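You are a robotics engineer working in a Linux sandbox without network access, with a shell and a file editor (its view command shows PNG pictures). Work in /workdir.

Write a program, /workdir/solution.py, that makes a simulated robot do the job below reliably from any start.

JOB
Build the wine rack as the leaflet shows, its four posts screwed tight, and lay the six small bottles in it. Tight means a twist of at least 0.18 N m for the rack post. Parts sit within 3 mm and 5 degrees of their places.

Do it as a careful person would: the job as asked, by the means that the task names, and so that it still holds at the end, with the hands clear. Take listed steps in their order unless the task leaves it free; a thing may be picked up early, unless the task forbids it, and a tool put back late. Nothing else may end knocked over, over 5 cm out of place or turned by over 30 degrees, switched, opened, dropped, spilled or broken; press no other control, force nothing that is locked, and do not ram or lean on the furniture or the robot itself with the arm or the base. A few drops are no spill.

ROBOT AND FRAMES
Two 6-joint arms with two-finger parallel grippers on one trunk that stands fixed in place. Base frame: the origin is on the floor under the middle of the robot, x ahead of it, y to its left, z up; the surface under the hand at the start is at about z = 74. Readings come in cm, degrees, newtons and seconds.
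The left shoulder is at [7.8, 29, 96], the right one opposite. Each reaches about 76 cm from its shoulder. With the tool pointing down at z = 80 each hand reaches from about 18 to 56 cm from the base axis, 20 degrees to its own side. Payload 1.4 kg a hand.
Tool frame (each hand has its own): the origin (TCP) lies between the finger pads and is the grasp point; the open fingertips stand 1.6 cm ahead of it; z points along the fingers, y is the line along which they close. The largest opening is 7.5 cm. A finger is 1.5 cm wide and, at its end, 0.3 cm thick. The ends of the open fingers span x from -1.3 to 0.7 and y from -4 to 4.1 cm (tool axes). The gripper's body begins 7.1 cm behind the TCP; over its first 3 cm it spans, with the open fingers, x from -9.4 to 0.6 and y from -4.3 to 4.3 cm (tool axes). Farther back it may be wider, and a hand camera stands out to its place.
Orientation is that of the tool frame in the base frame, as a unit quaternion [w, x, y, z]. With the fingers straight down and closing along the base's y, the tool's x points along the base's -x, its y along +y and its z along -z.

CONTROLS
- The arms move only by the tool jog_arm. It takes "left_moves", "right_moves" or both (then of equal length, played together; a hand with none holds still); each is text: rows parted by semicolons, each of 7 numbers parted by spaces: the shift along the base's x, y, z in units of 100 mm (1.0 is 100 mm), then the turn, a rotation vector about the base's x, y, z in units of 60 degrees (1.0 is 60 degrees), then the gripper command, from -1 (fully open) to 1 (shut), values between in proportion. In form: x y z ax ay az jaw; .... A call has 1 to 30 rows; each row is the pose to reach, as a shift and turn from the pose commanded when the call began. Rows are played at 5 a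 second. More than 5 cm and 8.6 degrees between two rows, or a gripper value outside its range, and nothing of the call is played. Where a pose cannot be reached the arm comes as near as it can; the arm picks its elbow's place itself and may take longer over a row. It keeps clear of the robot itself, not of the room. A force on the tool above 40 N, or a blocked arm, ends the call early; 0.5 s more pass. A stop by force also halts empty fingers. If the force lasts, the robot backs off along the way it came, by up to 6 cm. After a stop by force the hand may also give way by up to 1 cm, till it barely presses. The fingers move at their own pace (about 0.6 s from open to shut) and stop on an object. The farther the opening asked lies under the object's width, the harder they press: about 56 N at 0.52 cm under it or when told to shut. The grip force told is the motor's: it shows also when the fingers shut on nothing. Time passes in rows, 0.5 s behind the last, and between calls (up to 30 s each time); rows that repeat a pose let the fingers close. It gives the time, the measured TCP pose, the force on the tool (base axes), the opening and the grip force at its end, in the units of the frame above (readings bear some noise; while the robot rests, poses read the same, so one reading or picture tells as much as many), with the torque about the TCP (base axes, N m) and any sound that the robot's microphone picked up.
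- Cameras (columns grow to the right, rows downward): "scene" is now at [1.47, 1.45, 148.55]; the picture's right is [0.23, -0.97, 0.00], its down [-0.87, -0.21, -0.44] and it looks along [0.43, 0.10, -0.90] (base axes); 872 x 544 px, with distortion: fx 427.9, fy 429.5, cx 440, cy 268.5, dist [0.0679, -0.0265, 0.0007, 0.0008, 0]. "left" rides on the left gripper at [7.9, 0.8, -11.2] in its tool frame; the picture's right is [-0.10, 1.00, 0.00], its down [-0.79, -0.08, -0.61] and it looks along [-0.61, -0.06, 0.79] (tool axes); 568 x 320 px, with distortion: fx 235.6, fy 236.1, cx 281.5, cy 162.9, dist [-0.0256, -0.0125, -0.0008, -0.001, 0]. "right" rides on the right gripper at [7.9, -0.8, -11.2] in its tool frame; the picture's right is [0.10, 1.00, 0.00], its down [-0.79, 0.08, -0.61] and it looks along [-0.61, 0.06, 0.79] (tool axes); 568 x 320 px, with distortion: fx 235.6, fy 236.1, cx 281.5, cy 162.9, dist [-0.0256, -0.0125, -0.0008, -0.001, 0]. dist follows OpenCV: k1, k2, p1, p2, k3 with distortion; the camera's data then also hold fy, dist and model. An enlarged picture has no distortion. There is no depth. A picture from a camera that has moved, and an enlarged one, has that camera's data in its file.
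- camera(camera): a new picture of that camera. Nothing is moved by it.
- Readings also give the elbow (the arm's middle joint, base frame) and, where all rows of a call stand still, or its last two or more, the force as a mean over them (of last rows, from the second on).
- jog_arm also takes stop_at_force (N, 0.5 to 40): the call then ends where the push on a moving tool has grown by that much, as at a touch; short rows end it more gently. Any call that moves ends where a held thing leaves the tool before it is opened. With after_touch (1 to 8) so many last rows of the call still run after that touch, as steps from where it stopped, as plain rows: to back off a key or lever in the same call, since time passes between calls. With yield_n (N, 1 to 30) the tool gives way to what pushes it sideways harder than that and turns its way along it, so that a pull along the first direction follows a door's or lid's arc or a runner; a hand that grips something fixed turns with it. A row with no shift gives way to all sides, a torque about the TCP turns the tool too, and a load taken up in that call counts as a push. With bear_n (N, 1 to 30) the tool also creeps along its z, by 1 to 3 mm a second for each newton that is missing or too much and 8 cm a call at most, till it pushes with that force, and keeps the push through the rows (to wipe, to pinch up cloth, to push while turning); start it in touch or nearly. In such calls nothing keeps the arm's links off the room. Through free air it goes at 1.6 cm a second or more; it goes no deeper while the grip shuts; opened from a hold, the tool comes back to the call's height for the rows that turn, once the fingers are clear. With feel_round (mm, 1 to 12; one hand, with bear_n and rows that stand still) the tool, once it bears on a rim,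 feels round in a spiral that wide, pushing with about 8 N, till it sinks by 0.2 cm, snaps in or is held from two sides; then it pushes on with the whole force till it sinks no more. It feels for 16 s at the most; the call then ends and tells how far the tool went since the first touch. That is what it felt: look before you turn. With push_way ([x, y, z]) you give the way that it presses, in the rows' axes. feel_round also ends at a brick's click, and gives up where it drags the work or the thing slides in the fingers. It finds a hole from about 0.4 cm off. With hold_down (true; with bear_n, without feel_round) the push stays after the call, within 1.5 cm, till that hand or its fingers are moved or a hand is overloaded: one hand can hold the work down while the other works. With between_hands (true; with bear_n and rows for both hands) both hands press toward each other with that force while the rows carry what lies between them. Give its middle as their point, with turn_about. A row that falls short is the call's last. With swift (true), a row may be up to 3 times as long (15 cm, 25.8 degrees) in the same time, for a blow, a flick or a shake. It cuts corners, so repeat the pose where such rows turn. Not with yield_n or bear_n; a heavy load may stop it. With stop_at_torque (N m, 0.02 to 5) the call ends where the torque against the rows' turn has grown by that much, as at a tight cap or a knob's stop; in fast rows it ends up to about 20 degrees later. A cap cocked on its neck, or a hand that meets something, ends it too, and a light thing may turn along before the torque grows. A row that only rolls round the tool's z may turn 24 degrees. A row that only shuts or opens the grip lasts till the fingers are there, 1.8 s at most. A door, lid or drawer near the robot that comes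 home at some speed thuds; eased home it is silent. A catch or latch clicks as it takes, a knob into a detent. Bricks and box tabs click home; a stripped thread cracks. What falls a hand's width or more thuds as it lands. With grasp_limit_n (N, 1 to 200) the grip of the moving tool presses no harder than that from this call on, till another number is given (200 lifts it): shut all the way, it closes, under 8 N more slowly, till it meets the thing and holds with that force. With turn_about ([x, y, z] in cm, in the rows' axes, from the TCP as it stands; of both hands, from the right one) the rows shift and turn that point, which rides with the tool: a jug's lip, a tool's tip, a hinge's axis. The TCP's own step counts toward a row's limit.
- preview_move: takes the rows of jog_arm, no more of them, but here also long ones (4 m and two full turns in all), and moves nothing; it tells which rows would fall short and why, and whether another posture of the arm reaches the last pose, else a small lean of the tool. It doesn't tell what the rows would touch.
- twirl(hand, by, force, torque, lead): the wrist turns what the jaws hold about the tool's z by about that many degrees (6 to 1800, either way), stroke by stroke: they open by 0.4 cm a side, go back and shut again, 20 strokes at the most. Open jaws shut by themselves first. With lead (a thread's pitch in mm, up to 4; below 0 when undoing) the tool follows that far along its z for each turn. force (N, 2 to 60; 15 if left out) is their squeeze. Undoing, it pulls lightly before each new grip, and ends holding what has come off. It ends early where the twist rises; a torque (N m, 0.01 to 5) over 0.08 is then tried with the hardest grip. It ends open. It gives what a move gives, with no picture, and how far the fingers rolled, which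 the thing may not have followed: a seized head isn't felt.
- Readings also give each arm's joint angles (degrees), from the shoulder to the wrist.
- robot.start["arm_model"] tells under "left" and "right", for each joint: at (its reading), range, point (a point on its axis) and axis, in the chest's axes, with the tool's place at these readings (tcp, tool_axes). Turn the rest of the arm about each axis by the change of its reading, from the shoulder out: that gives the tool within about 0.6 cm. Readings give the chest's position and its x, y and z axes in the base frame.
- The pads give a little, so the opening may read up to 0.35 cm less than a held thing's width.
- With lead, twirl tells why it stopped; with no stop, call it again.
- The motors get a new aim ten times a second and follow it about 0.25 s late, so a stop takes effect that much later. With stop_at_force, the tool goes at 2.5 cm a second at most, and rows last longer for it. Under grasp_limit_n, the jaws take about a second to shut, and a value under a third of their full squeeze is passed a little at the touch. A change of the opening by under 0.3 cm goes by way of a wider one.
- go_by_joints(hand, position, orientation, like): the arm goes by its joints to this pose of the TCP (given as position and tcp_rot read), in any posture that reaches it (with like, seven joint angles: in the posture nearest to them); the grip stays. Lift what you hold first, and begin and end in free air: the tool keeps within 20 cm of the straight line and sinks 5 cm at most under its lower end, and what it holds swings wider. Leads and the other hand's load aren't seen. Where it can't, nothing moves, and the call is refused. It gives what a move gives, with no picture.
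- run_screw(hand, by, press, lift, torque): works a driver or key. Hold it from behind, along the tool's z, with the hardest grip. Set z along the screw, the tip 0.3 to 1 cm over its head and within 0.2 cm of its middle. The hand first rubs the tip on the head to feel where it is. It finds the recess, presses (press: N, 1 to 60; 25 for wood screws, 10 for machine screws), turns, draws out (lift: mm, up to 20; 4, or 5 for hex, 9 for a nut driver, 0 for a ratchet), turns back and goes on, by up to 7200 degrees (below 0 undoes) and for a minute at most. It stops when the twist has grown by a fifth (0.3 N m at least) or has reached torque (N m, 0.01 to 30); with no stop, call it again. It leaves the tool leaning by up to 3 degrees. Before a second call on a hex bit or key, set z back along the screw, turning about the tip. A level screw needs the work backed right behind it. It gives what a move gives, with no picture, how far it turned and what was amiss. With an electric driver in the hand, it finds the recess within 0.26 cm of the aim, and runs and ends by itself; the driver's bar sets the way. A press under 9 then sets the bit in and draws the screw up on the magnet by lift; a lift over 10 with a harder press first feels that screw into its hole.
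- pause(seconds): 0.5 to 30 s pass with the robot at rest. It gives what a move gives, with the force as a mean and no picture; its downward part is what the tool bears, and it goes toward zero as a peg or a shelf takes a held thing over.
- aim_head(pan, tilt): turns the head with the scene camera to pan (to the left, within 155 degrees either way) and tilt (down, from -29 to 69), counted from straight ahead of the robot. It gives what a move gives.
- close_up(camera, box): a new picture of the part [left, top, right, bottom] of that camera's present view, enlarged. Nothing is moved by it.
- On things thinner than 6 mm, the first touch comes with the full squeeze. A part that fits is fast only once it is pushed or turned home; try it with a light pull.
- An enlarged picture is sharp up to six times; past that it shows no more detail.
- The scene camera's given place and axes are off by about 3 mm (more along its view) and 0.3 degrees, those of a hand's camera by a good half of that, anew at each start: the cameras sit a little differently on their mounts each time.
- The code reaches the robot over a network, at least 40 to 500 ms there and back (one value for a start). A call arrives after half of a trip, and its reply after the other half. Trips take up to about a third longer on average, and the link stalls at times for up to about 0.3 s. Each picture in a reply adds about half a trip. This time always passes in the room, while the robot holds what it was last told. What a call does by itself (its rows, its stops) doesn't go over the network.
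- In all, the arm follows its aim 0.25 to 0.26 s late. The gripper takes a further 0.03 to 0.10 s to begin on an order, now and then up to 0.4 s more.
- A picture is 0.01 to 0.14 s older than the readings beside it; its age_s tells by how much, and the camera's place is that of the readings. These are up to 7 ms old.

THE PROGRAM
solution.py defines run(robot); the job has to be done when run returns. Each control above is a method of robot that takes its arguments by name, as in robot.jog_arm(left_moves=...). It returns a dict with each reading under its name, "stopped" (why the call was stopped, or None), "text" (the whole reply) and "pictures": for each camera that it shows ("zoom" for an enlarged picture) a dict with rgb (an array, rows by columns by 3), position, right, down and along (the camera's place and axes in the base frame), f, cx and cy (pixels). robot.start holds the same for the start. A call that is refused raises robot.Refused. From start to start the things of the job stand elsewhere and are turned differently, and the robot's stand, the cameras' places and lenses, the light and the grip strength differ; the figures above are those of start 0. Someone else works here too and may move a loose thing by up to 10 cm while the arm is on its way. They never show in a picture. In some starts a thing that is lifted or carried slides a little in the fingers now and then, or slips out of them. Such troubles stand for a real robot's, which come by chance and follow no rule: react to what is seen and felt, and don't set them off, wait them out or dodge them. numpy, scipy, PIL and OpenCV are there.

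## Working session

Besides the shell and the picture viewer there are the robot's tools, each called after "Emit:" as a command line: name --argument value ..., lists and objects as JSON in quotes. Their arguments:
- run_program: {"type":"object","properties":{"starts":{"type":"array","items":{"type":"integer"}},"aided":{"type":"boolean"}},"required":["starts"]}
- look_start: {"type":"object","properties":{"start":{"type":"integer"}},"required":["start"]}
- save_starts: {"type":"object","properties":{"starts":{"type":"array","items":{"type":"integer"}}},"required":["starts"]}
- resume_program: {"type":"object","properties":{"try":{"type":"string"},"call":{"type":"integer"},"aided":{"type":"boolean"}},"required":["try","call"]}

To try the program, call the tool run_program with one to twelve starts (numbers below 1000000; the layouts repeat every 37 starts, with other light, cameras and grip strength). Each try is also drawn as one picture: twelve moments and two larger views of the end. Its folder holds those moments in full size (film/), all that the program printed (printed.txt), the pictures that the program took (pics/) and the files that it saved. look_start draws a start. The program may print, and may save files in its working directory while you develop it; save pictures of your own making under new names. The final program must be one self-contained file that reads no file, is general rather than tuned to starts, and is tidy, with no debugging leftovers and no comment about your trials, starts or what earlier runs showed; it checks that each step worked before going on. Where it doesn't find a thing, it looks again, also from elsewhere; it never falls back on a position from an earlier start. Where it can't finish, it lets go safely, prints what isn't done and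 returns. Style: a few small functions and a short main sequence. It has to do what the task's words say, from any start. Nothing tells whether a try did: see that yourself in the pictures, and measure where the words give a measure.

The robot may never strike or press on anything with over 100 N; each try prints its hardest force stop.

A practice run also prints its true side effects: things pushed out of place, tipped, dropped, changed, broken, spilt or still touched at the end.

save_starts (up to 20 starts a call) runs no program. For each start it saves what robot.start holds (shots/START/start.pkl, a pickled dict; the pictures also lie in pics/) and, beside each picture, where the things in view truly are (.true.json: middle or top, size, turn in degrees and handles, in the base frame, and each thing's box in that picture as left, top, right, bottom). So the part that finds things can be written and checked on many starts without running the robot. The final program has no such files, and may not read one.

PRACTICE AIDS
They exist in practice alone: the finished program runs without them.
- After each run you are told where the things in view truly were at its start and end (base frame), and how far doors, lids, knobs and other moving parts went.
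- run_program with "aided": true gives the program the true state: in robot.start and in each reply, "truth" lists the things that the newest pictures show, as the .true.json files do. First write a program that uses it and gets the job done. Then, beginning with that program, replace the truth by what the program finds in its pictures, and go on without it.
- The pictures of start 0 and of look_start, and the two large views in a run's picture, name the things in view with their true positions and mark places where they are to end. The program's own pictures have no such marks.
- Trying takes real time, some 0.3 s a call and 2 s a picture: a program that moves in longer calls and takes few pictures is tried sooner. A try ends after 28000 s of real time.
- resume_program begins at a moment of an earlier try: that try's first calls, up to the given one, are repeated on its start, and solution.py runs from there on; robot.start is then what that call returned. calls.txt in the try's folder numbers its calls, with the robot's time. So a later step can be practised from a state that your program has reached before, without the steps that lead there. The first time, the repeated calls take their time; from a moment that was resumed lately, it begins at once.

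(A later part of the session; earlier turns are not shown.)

```bash
cd /workdir; cat src/f_cell.py src/g_plan.py
```

```text
# ---------------------------------------------------------------- the cell: what is where, looking at it, and moving through it

FEW = 25


def block(name, size, T):
    return Thing(Kind(name, size, [Slab(size, 0.05)]), T)


class Cell:
    """things holds all that has been found; those that are built in are also in rack, and posts not yet tight also in slack."""

    def __init__(self, robot):
        self.link = Link(robot)
        self.arms = [Arm(self.link, name) for name in SIDE]
        self.things, self.rack, self.slack, self.wary, self.drags = [], [], [], True, 0
        self.fixed = [block('trunk', (40, 90, 30), shift(TRUNK_FRONT - 20, 0, TRUNK_TOP - 30)), block('neck', (16, 16, 70), shift(0, 0, 86))]
        self.fixed += [block('shoulder', (13, 13, 14), shift(6, y, 86)) for y in (-30, 30)]
        self.head, self.head_fix, self.lens = None, np.eye(4), robot.start['pictures']['scene']['dist']

    def all(self, *kinds):
        return [t for t in self.things if t.kind in kinds]

    def loose(self, kinds=LOOSE):
        return [t for t in self.all(*kinds) if t not in self.rack and all(t is not arm.held for arm in self.arms)]

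    @property
    def base(self):
        return self.rack[0]

    def release(self, thing):
        """Counts the thing as loose again."""
        self.rack, self.slack = ([t for t in things if t is not thing] for things in (self.rack, self.slack))

    # -------- looking

    def head_boxes(self, points):
        u = (self.head.pixels(points) - self.head.centre) / self.head.f
        r2 = (u ** 2).sum(1, keepdims=True).clip(0, 1.5)
        u = u * (1 + self.lens[0] * r2 + self.lens[1] * r2 ** 2) * self.head.f + self.head.centre
        return u.min(0), u.max(0)

    def head_picture(self, low, high):
        """An enlarged picture from the head that holds this box of its view, with the arms masked."""
        half = HEAD_VIEW * np.clip(((high - low) / HEAD_VIEW).max(), 0.22, 1) / 2
        middle = np.clip((low + high) / 2, half, HEAD_VIEW - half)
        picture = self.link.picture('scene', np.r_[middle - half, middle + half])
        picture.T = self.head_fix @ picture.T
        picture.hide_trunk()
        for arm in self.arms:
            picture.hide_balls(*arm.balls(arm.q, arm.width))
        return picture

    def close_up(self, things, margin=12):
        low, high = self.head_boxes(np.vstack([t.balls[0] for t in things]))
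        return self.head_picture(low - margin, high + margin)

    def overview(self):
        """The whole table from the head, with both arms out of the way."""
        for arm in self.arms:
            self.park(arm)
        low, high = np.clip(self.head_boxes(grid((18, 84), (-78, 78), TABLE)), 0, HEAD_VIEW)
        size = HEAD_VIEW * (high[0] - low[0] + 24) / 3 / HEAD_VIEW[0]
        corners = grid(np.linspace(low[0], high[0] - size[0], 3), (high[1] - size[1], high[1] - 2 * size[1] + 10))
        return mosaic([self.head_picture(corner, corner + size) for corner in corners])

    def look(self, arm):
        """Takes a picture with the hand's camera and learns from the things in it where the hand truly is."""
        picture, T = arm.picture(HAND_VIEW), arm.T
        riders = {rider: inv(T) @ rider.T for rider in (picture, arm.held) if rider}
        landmarks = [t for t in self.things if t is not arm.held and t.dist(T[:3, 3], 40) < 40]
        doubt, fits = arm.pose_doubt()[1], []

        def ride(tool):
            for rider, mount in riders.items():
                rider.T = tool @ mount

        for cov in (1.5 * doubt, 3 * doubt + spread(0.8, 1.2), 3 * doubt + spread(0.8, 1.2)):
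            ride(inv(search([picture], landmarks, self.things, T[:3, 3], cov)) @ T)
            after = adjust([picture], landmarks, self.things, [(riders, T[:3, 3], cov)])[1]
            found, count = support([picture], landmarks, self.things)
            fits.append((found - 20 / max(1, count), picture.T @ inv(riders[picture]), after))
            ride(T)
            if fits[-1][0] > 0.68:
                break
        share, seen, after = max(fits, key=lambda fit: fit[0])
        if share > 0.5:
            arm.learn(seen, after)
            ride(seen)
            arm.carry()
        return picture, share > 0.5

    def track(self, pictures, things, cov, centre=None):
        """Fits things, as one body, to pictures. Gives the share of their edges that are found, and how many show."""
        centre, before = things[0].middle if centre is None else centre, [t.T for t in things]
        motion = search(pictures, things, self.things, centre, cov)
        for thing in things:
            thing.T = motion @ thing.T
        adjust(pictures, things, self.things, [(things, centre, cov)])
        share, count = support(pictures, things, self.things)
        if share < 0.5 or count < FEW:
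            for thing, T in zip(things, before):
                thing.T = T
        return share, count

    # -------- moving

    def gaps(self, centres, radii, skip=()):
        """For the table and each obstacle, how far each set of balls keeps from it."""
        low, high = centres.reshape(-1, 3).min(0) - 9, centres.reshape(-1, 3).max(0) + 9
        gaps = {None: (centres[..., 2] - TABLE - radii).min(-1)}
        for thing in self.fixed + self.things:
            reach = np.abs(thing.T[:3, :3]) @ thing.kind.size / 2
            if thing not in skip and (thing.middle + reach > low).all() and (thing.middle - reach < high).all():
                gaps[thing] = (thing.dist(centres, 9.0) - radii).min(-1)
        return gaps

    def clearance(self, arm, q):
        return np.min(list(self.gaps(*arm.balls(q, loaded=True), [arm.held]).values()), 0)

    def route(self, arm, goal):
        """Joint angles to pass through to the goal, clear of everything."""
        ends = np.array([arm.q, goal])
        tight = self.clearance(arm, ends)
        weight = np.array([1, 1, 0.8, 0.5, 0.45, 0.3])

        def free(a, b):
            q = np.linspace(a, b, 2 + int(np.abs((b - a) * weight).sum() / 2))
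            need = np.minimum(2.2, (tight - 0.3 + 0.05 * np.abs((q[:, None] - ends) * weight).sum(-1)).min(1))
            return (self.clearance(arm, q) > need).all()

        def grow(tree, target):
            near = min(tree, key=lambda path: norm((path[-1] - target) * weight))
            q = near[-1] + (target - near[-1]) * min(1, 20 / norm((target - near[-1]) * weight))
            if free(near[-1], q):
                tree.append(near + [q])
                return tree[-1]

        if free(*ends):
            return [goal]
        trees = [[ends[0]]], [[goal]]
        for k in range(1200):
            target = ends[0] + RNG.uniform() * (goal - ends[0]) + RNG.normal(size=6) * RNG.uniform(5, 20 + k / 10) - [0, 8, 4, 0, 0, 0]
            new = grow(trees[k % 2], np.clip(target, LOWEST + 6, HIGHEST - 6))
            if new:
                other = min(trees[1 - k % 2], key=lambda path: norm((path[-1] - new[-1]) * weight))
                if free(new[-1], other[-1]):
                    path = (new + other[::-1])[::1 - 2 * (k % 2)]
                    break
        else:
            raise Trouble(f'no free way for the {arm.name} arm')
        for _ in range(25):
            i, j = np.sort(RNG.integers(len(path) - 1, size=2))
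            a, b = (path[k] + RNG.uniform() * (path[k + 1] - path[k]) for k in (i, j))
            if i < j and free(a, b):
                path[i + 1:j + 1] = [a, b]
        return path[1:]

    def travel(self, arm, goal):
        for other in self.arms:
            if other is not arm and np.abs(goal - PARK).max() > 1:
                self.park(other)
        path = self.route(arm, goal)
        arm.forget_posture(norm(goal - arm.q))
        arm.follow(path)
        if np.abs(goal - arm.q).max() > 3.5:
            arm.resync()
            arm.follow([goal])

    def park(self, arm):
        if not arm.parked:
            self.travel(arm, PARK)


# ---------------------------------------------------------------- taking stock

ALL_KINDS = (BASE, LEAFLET, BOARD, *LOOSE)
LOOKOUTS = ((30, 8, 82, 82, 90, 45), (-25, 20, 70, 80, 100, -65), (5, 38, 46, 82, 80, -105))
MORE_LOOKOUTS = ((-15, 35, 47, 82, 90, 110), (-55, 10, 80, 82, 90, -70), (25, 30, 56, 82, 90, -112))


def lacking(cell):
    return [kind for kind in ALL_KINDS if len(cell.all(kind)) < kind.count]


def weed(cell, picture, built=()):
    """Forgets the loose things, and these built ones, that are not where the picture should show them. Gives them."""
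    lost = [t for t in (*cell.loose(), *cell.slack, *built) if gone(picture, t, cell.things)]
    for thing in lost:
        cell.release(thing)
        cell.things.remove(thing)
    return lost


def look_around(cell, view, anyway=()):
    """Looks down on the table from above all things, for those that the head's view lacks; last, makes do with fainter finds."""
    pictures = [view]
    for lookouts, arm, k in itertools.product((LOOKOUTS, MORE_LOOKOUTS), cell.arms, range(3)):
        if lookouts is anyway or lacking(cell):
            cell.travel(arm, np.array(lookouts[k], float))
            picture, placed = cell.look(arm)
            if placed:
                pictures.append(picture)
                for some in pictures[::-1] if weed(cell, picture) else [picture]:
                    find(some, cell.things, lacking(cell))
    for strict, picture in itertools.product((0.75, 0.6), pictures):
        if lacking(cell):
            sure = list(cell.things)
            find(picture, cell.things, lacking(cell), strict)
            cell.things = [t for t in cell.things if t in sure or not any(gone(other, t, cell.things) for other in pictures)]


def get_ready(cell):
    """Clears the head's view, finds everything, and learns how the cameras and the joints err."""
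    for arm in cell.arms:
        arm.resync()
        arm.push([arm.aim + [0, -12, 0, -8, 0, 0], np.r_[PARK[0], -12, 100, 70, PARK[4:]], PARK], 4)
    cell.link('aim_head', pan=0, tilt=60)
    cell.head = cell.link.picture('scene', (0, 0, *HEAD_VIEW))
    view = cell.overview()
    find(view, cell.things, ALL_KINDS)
    parts, given = cell.all(BASE, *LOOSE), view.T
    adjust([view], parts, cell.things, [([view], view.eye, spread([0.02, 0.02, 0.4], [0.3, 0.3, 0.01]))]
           + [([t], t.middle, sliding(1, 2)) for t in parts], (3, 2, 1.5, 1.2))
    for thing in cell.all(BOARD, LEAFLET):
        refine(view, thing, cell.things, sliding(0.5, 1))
    cell.head_fix = view.T @ inv(given)
    cell.head.T = cell.head_fix @ cell.head.T
    look_around(cell, view, anyway=LOOKOUTS)
    if not cell.all(BASE):
        raise Trouble('the base was not found')
    cell.rack = cell.all(BASE)


def survey(cell):
    """Finds out anew where everything is."""
    view = cell.overview()
    if not any(cell.track([view], cell.rack, sliding(cm, 3 * cm))[0] > 0.6 for cm in (0.5, 2, 5, 5, 8, 8)):
        raise Trouble('the rack was not found')
    for thing in cell.all(BOARD) + cell.loose():
        cell.track([view], [thing], leeway(thing, 0.4))
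    weed(cell, view)
    find(view, cell.things, lacking(cell))
    look_around(cell, view)


# ---------------------------------------------------------------- planning how a thing gets to its place

APPROACH, LIFT = 7.0, 5.0
RELAY, BLOCKED, UNCHECKED = 3.0, 10.0, 1.0


class Grasp(NamedTuple):
    """The tool's pose in the thing's frame, what lies between the pads, and whether the thing can be built in like this."""
    G: np.ndarray
    width: float
    cost: float
    final: bool = False


def round_grasp(height, tilt, roll, back=0.0):
    """tilt is counted from the thing's top; with roll 0 the camera is on the side of its top."""
    return shift(back, 0, height) @ turn('y', 180 + tilt) @ turn('z', roll)


def bar_grasps(width, floor, places):
    """Across a bar, with the fingertips at the height floor; places holds x, cost and final."""
    grasps = []
    for (x, cost, final), tilt in itertools.product(places, (0, -15, 15, -30, 30, -45)):
        G = turn('y', 180 + tilt)
        lowest = apply(G, grid((-0.8, 0.7), 0, 1.6))[:, 2].min()
        grasps.append(Grasp(shift(x, 0, floor - lowest) @ G, width, cost + (tilt / 30) ** 2, final))
    return grasps


RAIL_GRASPS = bar_grasps(2.0, 0.7, [(-3.75, 0, True), (3.75, 0, True), (-10.6, 3, False), (10.6, 3, False)])
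GRASPS = {
    BOTTLE_RAIL: RAIL_GRASPS,
    NECK_RAIL: RAIL_GRASPS,
    TIE: bar_grasps(2.4, 0.15, [(0, 0, True), (-2.5, 0.8, True), (2.5, 0.8, True), (-5.5, 2, False), (5.5, 2, False)]),
    POST: [Grasp(round_grasp(5.2, 15, 180), 2.5, 0, True)]
    + [Grasp(round_grasp(5.2, tilt, roll), 2.5, 0.3) for tilt in (0, 35, 50) for roll in (0, 180)]
    + [Grasp(round_grasp(5.8, 63, 180), 2.5, 2)]
    + [Grasp(round_grasp(4.5, tilt, roll, 0.7), 2.5, 1) for tilt in (50, 65, 80, 100, 125) for roll in (0, 180)],
    BOTTLE: [Grasp(round_grasp(7.5, tilt, roll), 5.0, abs(tilt - 65) / 60, True) for tilt in (42, 52, 62, 90, 115) for roll in (0, 180)]
    + [Grasp(round_grasp(3.5, tilt, roll), 5.0, 2) for tilt in (120, 140) for roll in (0, 180)]
    + [Grasp(round_grasp(16, tilt, roll), 2.45, 1.5) for tilt, roll in ((0, 0), (30, 180), (60, 180), (90, 0))],
    STUD: [Grasp(round_grasp(3.5, tilt, 180), 0.8, abs(tilt - 15) / 40) for tilt in (0, 15, 35)]}


class Step(NamedTuple):
    """The arm takes the thing with the tool at source and lets go of it at goal. blockers would be in the way."""
    cost: float
    arm: Arm
    thing: Thing
    grasp: Grasp
    source: np.ndarray
    goal: np.ndarray
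    final: bool
    blockers: list


def strain(margin):
    return np.where(margin > 2, 2.5 * np.exp(-margin.clip(0) / 6), np.inf)


def judge(cell, arm, thing, T, grasp, sweep=1, opening=1.4):
    """Cost of each symmetric way to hold the thing at T, and for each the loose things in the way.

    With sweep, so many ways in a row have to be free."""
    tools = T @ thing.kind.symmetries @ grasp.G
    ways = np.stack([tools @ shift(z=-d) for d in np.linspace(0, APPROACH, 4)] + [shift(z=d) @ tools for d in (LIFT / 2, LIFT)], 1)
    q, margin = arm.reach(ways)
    centres, radii = arm.balls(q, grasp.width + opening)
    gaps = {t: gap.min(1) for t, gap in cell.gaps(centres, radii, [thing]).items()}
    if thing is not arm.held:
        gaps[thing] = (Thing(thing.kind, T).dist(centres[:, :4], 7.0) - radii).min((1, 2)) + 0.3
    costs, blocked = strain(margin.min(1)), {}
    for other, gap in gaps.items():
        if other is None or other is thing or other.kind in (BOARD, BASE):
            costs += np.where(gap > -0.05, 0.3 * np.exp(-gap.clip(0) / 0.5), np.inf)
        elif other in cell.loose():
            blocked[other] = gap < 0.2
            costs += np.where(blocked[other], BLOCKED, 3 * np.exp(-gap.clip(0) / 0.6))
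        else:
            gap = gap - (1 if other.kind is LEAFLET else 0 if other in cell.rack else 0.3)
            costs += np.where(gap > 0.1, 3 * np.exp(-gap.clip(0) / 0.6), np.inf)
    worst = np.argmax([np.roll(costs, k) for k in range(sweep)], 0)
    worst = (np.arange(len(costs)) - worst) % len(costs)
    return costs[worst], [[t for t in blocked if blocked[t][k]] for k in worst]


def rough_costs(arm, kind, poses):
    """For each pose and grasp, a guess at the cost that heeds only the arm's reach and the table."""
    tools = poses[:, None, None] @ kind.symmetries @ np.array([g.G for g in GRASPS[kind]])[:, None]
    hand = hand_balls(arm.side, 4.0)[::3]
    above = (tools[..., 2, :3] @ hand[:, :3].T - hand[:, 3]).min(-1) + tools[..., 2, 3] > TABLE - 0.3
    costs = np.full(above.shape, np.inf)
    costs[above] = strain(np.minimum(arm.reach(tools[above])[1], arm.reach(shift(z=LIFT) @ tools[above])[1]))
    return costs.min(-1) + UNCHECKED


def free_spots(cell, thing, rests, count):
    """Poses in which the thing may be put down, on the boards, near them or on the base, and their costs."""
    flats, kind, n = cell.all(BOARD, BASE), thing.kind, 10 * count
    corners = np.vstack([apply(t.T, grid((-1, 1), (-1, 1), 0) * t.kind.size / 2) for t in flats])
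    low, high = corners.min(0) - [2, 11, 0], corners.max(0) + [5, 11, 0]
    place, yaw = RNG.uniform(low, high, (n, 3)), RNG.uniform(0, 360, n)
    place[::3, 1], yaw[::2] = RNG.normal(cell.base.middle[1], 10, len(place[::3])), np.round(yaw[::2] / 90) * 90
    place[:, 2] = level(place, flats)
    T = shift(*place.T) @ turn('z', yaw) @ np.array(rests)[RNG.integers(len(rests), size=n)]
    centres, radii = apply(T, kind.balls[:, :3]), kind.balls[:, 3]
    foot = np.concatenate([centres[:, ::2] + d for d in grid((-1, 1), (-1, 1), 0) * (0.5 + 0.4 * kind.size[1])], 1)
    rise, outer = level(foot, flats) - place[:, 2:], norm((foot - place[:, None])[..., :2], axis=-1) > max(7, 0.25 * kind.size[0])
    firm = (((rise == 0) | (rise < 0) & outer) & ((foot > low) & (foot < high))[..., :2].all(-1)).all(1)
    T, centres = T[firm], centres[firm]
    gap = (norm(centres[:, :, None] - apply(cell.base.T, STUDS + UP * 3), axis=-1).min(2) - radii).min(1)
    gap = np.min([gap] + [g for t, g in cell.gaps(centres, radii, [thing, *flats]).items() if t], 0)
    T, gap = T[gap > 1.5][:count], gap[gap > 1.5][:count]
    return T, np.exp(-gap / 4) + 1.5 * (T[:, 2, 2] < 0.5) + norm(T[:, :3, 3] - thing.middle, axis=1) / 60


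def cheapest_chain(costs, first_spot, first_goal):
    """costs[pose, hold] lists the starts, then the spots for regrasping, then the goals.

    Gives the least cost and the chain of (pose, hold), each pair of which is one carry."""
    starts, spots, goals = np.split(costs, [first_spot, first_goal])
    so_far, chains, best = starts.min(0), [[(s, h)] for h, s in enumerate(starts.argmin(0))], (np.inf, [])
    for _ in range(3):
        total = so_far + goals
        goal, hold = np.unravel_index(total.argmin(), total.shape)
        if total.min() < best[0]:
            best = total.min(), chains[hold] + [(first_goal + goal, hold)]
        if not len(spots):
            break
        down = so_far + spots
        up, came = down.min(1, keepdims=True) + spots + RELAY, down.argmin(1)
        so_far, chains = up.min(0), [chains[came[s]] + [(first_spot + s, came[s]), (first_spot + s, h)] for h, s in enumerate(up.argmin(0))]
    return best


def starting_poses(thing):
    """A bar may also be taken as if it were rolled a little: the pads turn it to fit."""
    rolls = np.array([0] if thing.kind.round else [0, -12, 12])
    return thing.T @ shift(z=np.abs(rolls) / 30) @ turn('x', rolls), np.abs(rolls) / 3


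def first_step(cell, thing, goals, goal_costs, final, relays, limit):
    """The first carry of the cheapest way to one of the goals, or None. Only the holds that look best are judged in full."""
    kind, (starts, start_costs) = thing.kind, starting_poses(thing)
    spots, spot_costs = free_spots(cell, thing, kind.rests[:1 + kind.round], relays) if relays else (np.zeros((0, 4, 4)), [])
    poses, holds = np.concatenate([starts, spots, goals]), list(itertools.product(cell.arms, GRASPS[kind]))
    first_spot, first_goal = len(starts), len(starts) + len(spots)
    extra = (np.r_[start_costs, spot_costs, goal_costs][:, None] + [grasp.cost for _, grasp in holds]) / 2
    extra[first_goal:, [final and not grasp.final for _, grasp in holds]] = np.inf
    costs, judged = np.hstack([rough_costs(arm, kind, poses) for arm in cell.arms]) + extra, {}
    while True:
        total, chain = cheapest_chain(costs, first_spot, first_goal)
        fresh = [link for link in chain if link not in judged]
        if total >= limit:
            return None
        if not fresh:
            break
        pose, hold = min(fresh, key=lambda link: first_spot <= link[0] < first_goal)
        arm, grasp = holds[hold]
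        ways, blockers = judge(cell, arm, thing, poses[pose], grasp, 7 if final and kind is POST and pose >= first_goal else 1)
        judged[pose, hold] = poses[pose] @ kind.symmetries[ways.argmin()], blockers[ways.argmin()]
        costs[pose, hold] = ways.min() + extra[pose, hold]
        if len(judged) % 100 == 0:
            costs += [[2.0 * ((p, h) not in judged) for h in range(len(holds))] for p in range(len(poses))]
    (arm, grasp), (source, here), (goal, there) = holds[chain[0][1]], judged[chain[0]], judged[chain[1]]
    return Step(total, arm, thing, grasp, source, goal, final and len(chain) == 2, here + there + judged[chain[-1]][1])


def best_step(cell, things, goals, goal_costs=None, final=True):
    """The best next carry for getting one of the things to one of the goals."""
    best, goal_costs = None, np.zeros(len(goals)) if goal_costs is None else goal_costs
    for relays, thing in itertools.product((0, 150, 500), things * bool(len(goals))):
        if not best or best.cost > {0: 0, 150: RELAY + 4 * UNCHECKED, 500: 2 * BLOCKED}[relays]:
            best = first_step(cell, thing, goals, goal_costs, final, relays, best.cost if best else 4 * BLOCKED) or best
    if not best:
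        raise Trouble(f'no way to move a {things[0].kind.name}')
    return best


def step_aside(cell, thing):
    """A carry that takes the thing away from where it is, and keeps it from the rack and the strip between the boards."""
    spots, costs = free_spots(cell, thing, thing.kind.rests[:1 + (thing.T[2, 2] < 0.5 and thing.kind.round)], 400)
    sideways = np.abs(apply(spots, thing.kind.balls[:, :3])[..., 1] - building_site(cell)[1, 3]).min(1)
    ok = (sideways > 22) & (norm(spots[:, :3, 3] - thing.T[:3, 3], axis=1) > 10)
    crowding = 4 * np.exp((22 - sideways) / 8) * (thing.kind is BOTTLE)
    return best_step(cell, [thing], spots[ok], (2 * costs + crowding)[ok], final=False)


def building_site(cell):
    """Where both arms reach the base well: crosswise between the boards, its y pointing away from the robot."""
    boards = cell.all(BOARD)
    y = np.mean([t.middle[1] for t in boards]) if len(boards) == 2 else cell.base.middle[1]
    return shift(37.5, y, TABLE) @ turn('z', -90)
```

```bash
cd /workdir; cat src/h_handle.py
```

```text
# ---------------------------------------------------------------- taking things and putting them down

def sight(cell, arm, body, cov):
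    """Looks with the hand's camera and makes sure of where these things, one body, are, as far as they show."""
    picture, _ = cell.look(arm)
    share, count = cell.track([picture], body, cov)
    if share < 0.5 and count >= FEW:
        raise Trouble(f'the {body[0].kind.name} is not where it was')
    return picture


def two_views(cell, arm, thing):
    """Enlarged pictures of a thing at the rack, from the hand and from the head. Both cameras are placed by the rack."""
    whole = sight(cell, arm, cell.rack, sliding(0.3, 0.7))
    near, above = arm.picture(GRIP_VIEW), cell.close_up(cell.rack + [thing])
    above.T = inv(search([above], cell.rack, cell.things, cell.base.middle, spread([0.3, 0.3, 0.1], [0.05, 0.05, 0.5]))) @ above.T
    adjust([whole, near, above], cell.rack, cell.things,
           [([whole, near], arm.T[:3, 3], spread(0.2, 0.4)), ([above], cell.base.middle, spread(0.2, [0.05, 0.05, 0.4]))], (3, 2, 1.5))
    return [near, above]


def reach_for(cell, step, body):
    """Brings the open fingers round the step's thing (a part of body), looking at it again and again on the way."""
    arm, tool = step.arm, step.source @ step.grasp.G
    hold, openings = inv(body[0].T) @ tool, (3.0, 2.4, 1.9, 1.4)
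    costs = [judge(cell, arm, step.thing, step.source, step.grasp, opening=opening)[0][0] + 0.25 * k for k, opening in enumerate(openings)]
    q, margin = arm.reach(shift(z=np.array([12.0, 8, 4, 0])) @ tool @ shift(z=-APPROACH))
    arm.set_jaw(step.grasp.width + openings[np.argmin(costs)])
    cell.travel(arm, q[np.argmax(np.minimum(margin / 2, cell.clearance(arm, q)).clip(max=1.5))])
    picture, _ = cell.look(arm)
    if cell.wary and weed(cell, picture):
        raise Trouble('something has been moved')
    cell.track([picture], body, leeway(body[0], 0.5))
    cell.travel(arm, arm.joints(body[0].T @ hold @ shift(z=-APPROACH)))
    sight(cell, arm, body, leeway(body[0], 0.5))
    arm.glide(body[0].T @ hold @ shift(z=-0.55 * APPROACH))
    sight(cell, arm, body, leeway(body[0], 0.25))
    arm.glide(body[0].T @ hold @ shift(z=-0.4 * APPROACH))
    arm.settle(body[0].T @ hold @ shift(z=-0.4 * APPROACH), 0.3)
    arm.glide(body[0].T @ hold)
    arm.settle(body[0].T @ hold, 0.2)


def shut(arm, grasp, force):
    arm.set_jaw(0, grasp_limit_n=force)
    if abs(arm.width - grasp.width) > 0.4:
        arm.push([arm.aim] * 5)
    if abs(arm.width - grasp.width) > 0.4:
        arm.set_jaw(grasp.width + 2)
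        raise Trouble('the fingers did not close on it')


def squared(kind, grip):
    """The thing's pose in the hand once the pads have centred it and turned it to fit."""
    across = unit(np.cross(grip[:3, 2], [0, 1, 0]))
    side = np.cross(across, grip[:3, 2]) if kind.round else grip[:3, 1]
    grip = twist(np.r_[0, 0, 0, np.cross(side * np.sign(side[1]), [0, 1, 0])], np.zeros(3)) @ grip
    return shift(y=-grip[1, 3]) @ grip


def see_grip(cell, arm, pictures, doubt=1.0):
    """Sees how the held thing sits in the fingers; it may have slid or turned between the pads. False if it is not made out."""
    axes = np.kron(np.eye(2), arm.T[:3, :3])
    slight, slid = spread(0.25, [0.7, doubt, 0.7]), spread([0.9, 0.2, 0.9], [0.8, 9, 0.8])
    tries, before = [], arm.held.T
    for cov, handicap in ((slight, 0), (slid, 0.06), (slid, 0.06)):
        arm.held.T = before
        tries.append((cell.track(pictures, [arm.held], axes @ cov @ axes.T, arm.T[:3, 3])[0] - handicap, arm.held.T))
        if tries[-1][0] > 0.82:
            break
    share, arm.held.T = max(tries, key=lambda pair: pair[0])
    arm.grip = inv(arm.T) @ arm.held.T
    return share > 0.45


def check_grip(cell, arm, pictures, doubt=1.0):
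    if arm.width < EMPTY or not see_grip(cell, arm, pictures, doubt):
        raise Trouble(f'the {arm.held.kind.name} does not sit in the fingers as it should')


def pick(cell, step):
    arm, thing, planned = step.arm, step.thing, inv(step.thing.T) @ step.source
    reach_for(cell, step, [thing])
    shut(arm, step.grasp, 200)
    arm.held, arm.grip = thing, squared(thing.kind, inv(arm.T) @ thing.T @ planned)
    arm.withdraw(shift(z=LIFT) @ arm.T)
    check_grip(cell, arm, [arm.picture(GRIP_VIEW)], 2)


def let_go(arm, opening=1.5):
    arm.relax()
    arm.held = None
    arm.set_jaw(max(arm.jaw, arm.width + opening * (arm.jaw == 0)))
    arm.withdraw(arm.T @ shift(z=-APPROACH))


def carry(cell, arm, goal, height=LIFT):
    cell.travel(arm, arm.joints(shift(z=height) @ goal @ inv(arm.grip)))


def set_down(cell, arm, goal):
    thing = arm.held
    carry(cell, arm, goal)
    cell.look(arm)
    see_grip(cell, arm, [arm.picture(GRIP_VIEW)])
    for height in (2, 0.8):
        arm.glide(shift(z=height) @ goal @ inv(arm.grip))
    arm.glide(shift(z=-0.35) @ goal @ inv(arm.grip), 0.5, free=False)
    thing.T = shift(*(thing.T - goal)[:2, 3]) @ goal
    let_go(arm, 2)
    sight(cell, arm, [thing], leeway(thing, 0.7))


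def put_away(cell, arm):
    """Puts what the hand holds on the nearest free spot."""
    thing, grasp = arm.held, Grasp(inv(arm.grip), arm.width, 0)
    spots, costs = free_spots(cell, thing, thing.kind.rests[:1 + thing.kind.round], 300)
    for spot in spots[np.argsort(costs)]:
        ways = judge(cell, arm, thing, spot, grasp)[0]
        if ways.min() < BLOCKED / 2:
            return set_down(cell, arm, spot @ thing.kind.symmetries[ways.argmin()])
    raise Trouble(f'no room to put the {thing.kind.name} down')


def leave_here(cell, arm):
    """Lowers what the hand holds till it meets something, and lets go."""
    q, margin = arm.nearest(shift(z=-np.arange(0, 40, 0.5)) @ arm.T)
    arm.follow(q[:1 + np.cumprod((margin > 0) & (cell.clearance(arm, q) > -0.3))[1:].sum()], free=False)
    let_go(arm)


# ---------------------------------------------------------------- building things in

class Fitting:
    """The thing that an arm holds, and its place in the base's frame."""

    def __init__(self, cell, arm, place):
        self.cell, self.arm, self.thing, self.place = cell, arm, arm.held, place
        self.aside = np.eye(4)

    def tool(self, height):
        return shift(z=height) @ self.cell.base.T @ self.place @ self.aside @ inv(self.arm.grip)

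    def off(self, place):
        """How far the thing's ends are from a place, in the base's axes."""
        ends = self.thing.kind.ends
        return apply(inv(self.cell.base.T) @ self.thing.T, ends) - apply(place, ends)

    @property
    def miss(self):
        return self.off(self.place)

    def watch(self, doubt=1.0):
        check_grip(self.cell, self.arm, two_views(self.cell, self.arm, self.thing), doubt)

    def arrive(self, height):
        """Brings the thing over its place, and makes sure that the hand has room there with the grip as it now is."""
        cell, arm = self.cell, self.arm
        carry(cell, arm, cell.base.T @ self.place, max(LIFT, height + 3))
        self.watch()
        centres, radii = arm.balls(arm.joints(self.tool(0)))
        if min(cell.gaps(centres, radii, [self.thing]).values()) < -0.5:
            raise Trouble(f'the {self.thing.kind.name} has slid in the fingers')

    def hover(self, height, within):
        """Comes down in steps. As they all go one way the joints' friction stays the same, and each can make up for the last one's error."""
        for attempt in range(3):
            self.arm.glide(self.tool(height + 1.9))
            if attempt == 0:
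                self.watch()
            for above in (1.2, 0.6, 0):
                self.arm.glide(self.tool(height + above))
            if norm(self.off(self.place @ self.aside)[:2 - (self.thing.kind is POST), :2], axis=1).max() < within * (1 + attempt / 3):
                return

    def thread(self, pin, seat):
        """Puts the thing's holes over pins that reach so high above its place, till it is no higher than seat."""
        self.arrive(pin)
        for attempt in range(12):
            self.hover(pin + 0.3, 0.12)
            self.arm.glide(self.tool(pin - 1), 0.5, free=False)
            for size in (None, 0.3, 0.6, 0.8):
                self.watch(2)
                highest = self.miss[:, 2].max()
                if highest < seat and np.abs(self.miss[0, :2]).max() < 0.3:
                    return
                if highest > pin - 0.3 or size == 0.8 or np.abs(self.miss[:, :2]).max() > 0.6:
                    break
                if size:
                    self.arm.wiggle(self.tool(seat - 1.3), size)
                else:
                    self.arm.glide(self.tool(seat - 1), 0.6, free=False)
            self.arm.withdraw(shift(z=pin + 1.5 - self.miss[:, 2].min()) @ self.arm.T)
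            x, y, yaw = RNG.normal(size=3) * min(0.025 * attempt, 0.1)
            self.aside = shift(x, y) @ turn('z', 3 * yaw)
        raise Trouble(f'the {self.thing.kind.name} does not go on')

    def lay(self):
        """Lays a bottle into the notches."""
        self.arrive(0)
        for attempt in range(6):
            self.hover(0.4, 0.2)
            self.arm.glide(self.tool(-0.3), 0.5, free=False)
            self.watch(2)
            if (np.abs(self.miss) < [0.45, 0.13 + 0.02 * attempt, 0.5 + 0.1 * attempt]).all():
                return
        raise Trouble('the bottle does not lie well')

    def finish(self):
        """Lets go, and sees that the thing sits in its place."""
        cell, thing = self.cell, self.thing
        let_go(self.arm)
        thing.T = cell.base.T @ self.place
        share = cell.track(two_views(cell, self.arm, thing), [thing], spread(0.3, 1))[0]
        if share < 0.5 or (np.abs(self.miss) > [0.35, 0.25 if thing.kind is BOTTLE else 0.35, 0.4]).any():
            raise Trouble(f'the {thing.kind.name} does not sit in its place')
        thing.T = cell.base.T @ shift(y=self.miss[:, 1].mean() * (thing.kind is BOTTLE)) @ self.place
        cell.rack.append(thing)


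# ---------------------------------------------------------------- screwing the posts

SQUEEZE, FREE, TIGHT, LONGEST_STROKE = 200, 0.22, 0.42, 165


def stroke_ends(cell, arm, post, grasp):
    """The angles about the post, counted from its x, between which the hand is free to turn."""
    free = judge(cell, arm, post, post.T, grasp, opening=2.4)[0] < BLOCKED / 2
    up, down = (15 * np.argmin(np.r_[way[:12], False]) for way in (free[1:], free[:0:-1]))
    if up + down < 45:
        raise Trouble('no room to turn the post')
    up = min(up, max(LONGEST_STROKE - down, (LONGEST_STROKE + up - down) / 2))
    return up, -min(down, LONGEST_STROKE - up)


def screw(cell, arm, post, grasp):
    """Turns a post, which the fingers are round, stroke by stroke till it withstands a firm twist."""
    top, bottom = stroke_ends(cell, arm, post, grasp)

    def angle():
        return heading((inv(post.T) @ arm.T @ inv(grasp.G))[:3, 0])

    def arc(by, tool, height):
        turns = turn('z', np.linspace(0, by, 2 + int(abs(by) / 7.5))[1:])
        return arm.nearest(post.T @ shift(z=height) @ turns @ inv(post.T) @ tool)[0]

    def withstands(tool):
        for by in (5, 9, 13):
            arm.push(arm.leads(arc(-by, tool, 0)[[-1, -1, -1]]))
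            if not FREE < arm.torque[2] < TIGHT:
                break
        return arm.torque[2] >= TIGHT

    for stroke in range(1900 // int(top - bottom)):
        shut(arm, grasp, SQUEEZE)
        if stroke and withstands(arm.T):
            return let_go(arm, 2.4)
        if angle() > bottom + 5:
            arm.play(arm.leads(arc(bottom - angle(), arm.T, -0.15)), stop_at_torque=0.3)
        arm.held = None
        arm.set_jaw(grasp.width + 2.4)
        arm.follow(arc(top - angle(), post.T @ turn('z', angle()) @ grasp.G, 0.1))
        if stroke % 4 == 0:
            sight(cell, arm, cell.rack, sliding(0.3, 0.7))
        arm.settle(shift(z=0.1) @ post.T @ turn('z', top) @ grasp.G, 0.2)
    raise Trouble('the post does not get tight')


def tighten(cell, arm, post, grasp):
    """Screws the post, and sees that it has gone all the way down."""
    screw(cell, arm, post, grasp)
    seen = Thing(POST, post.T)
    pictures, others = two_views(cell, arm, post), [t for t in cell.things if t is not post]
    adjust(pictures, [seen], others, [([seen], seen.middle, spread([0.1, 0.1, 0.4], 0.5))], (8, 5, 3, 2, 1.5))
    if support(pictures, [seen], others)[0] < 0.5 or seen.middle[2] - post.middle[2] > 0.3:
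        raise Trouble('the post is not screwed down')
    cell.slack.remove(post)


def tighten_again(cell, post):
    grasp = GRASPS[POST][0]
    costs = [judge(cell, arm, post, post.T, grasp, 7)[0] for arm in cell.arms]
    arm, way = np.unravel_index(np.argmin(costs), np.shape(costs))
    if costs[arm][way] > BLOCKED / 2:
        raise Trouble('the post is out of reach')
    post.T = post.T @ POST.symmetries[way]
    reach_for(cell, Step(0, cell.arms[arm], post, grasp, post.T, post.T, True, []), cell.rack)
    tighten(cell, cell.arms[arm], post, grasp)


# ---------------------------------------------------------------- one carry

def build_in(cell, step, place):
    fitting, thing = Fitting(cell, step.arm, place), step.thing
    if thing.kind is POST:
        fitting.thread(STUD_TOP - SLAB - TAB, 0.7)
        step.arm.held, thing.T = None, cell.base.T @ place
        cell.rack.append(thing)
        cell.slack.append(thing)
        return tighten(cell, step.arm, thing, step.grasp)
    if thing.kind is BOTTLE:
        fitting.lay()
    else:
        fitting.thread((STUD_TOP if place[2, 3] < STUD_TOP else SLAB + TAB + POST.size[2]) - place[2, 3], 0.5)
    fitting.finish()


def perform(cell, step):
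    """Makes one carry; or, if things are in its way, takes one of them aside."""
    for _ in range(3):
        if step.blockers:
            step = step_aside(cell, step.blockers[0])
    if step.blockers:
        raise Trouble(f'too much is in the way of the {step.thing.kind.name}')
    place = inv(cell.base.T) @ step.goal
    pick(cell, step)
    if step.final:
        build_in(cell, step, place)
    else:
        set_down(cell, step.arm, step.goal)
```

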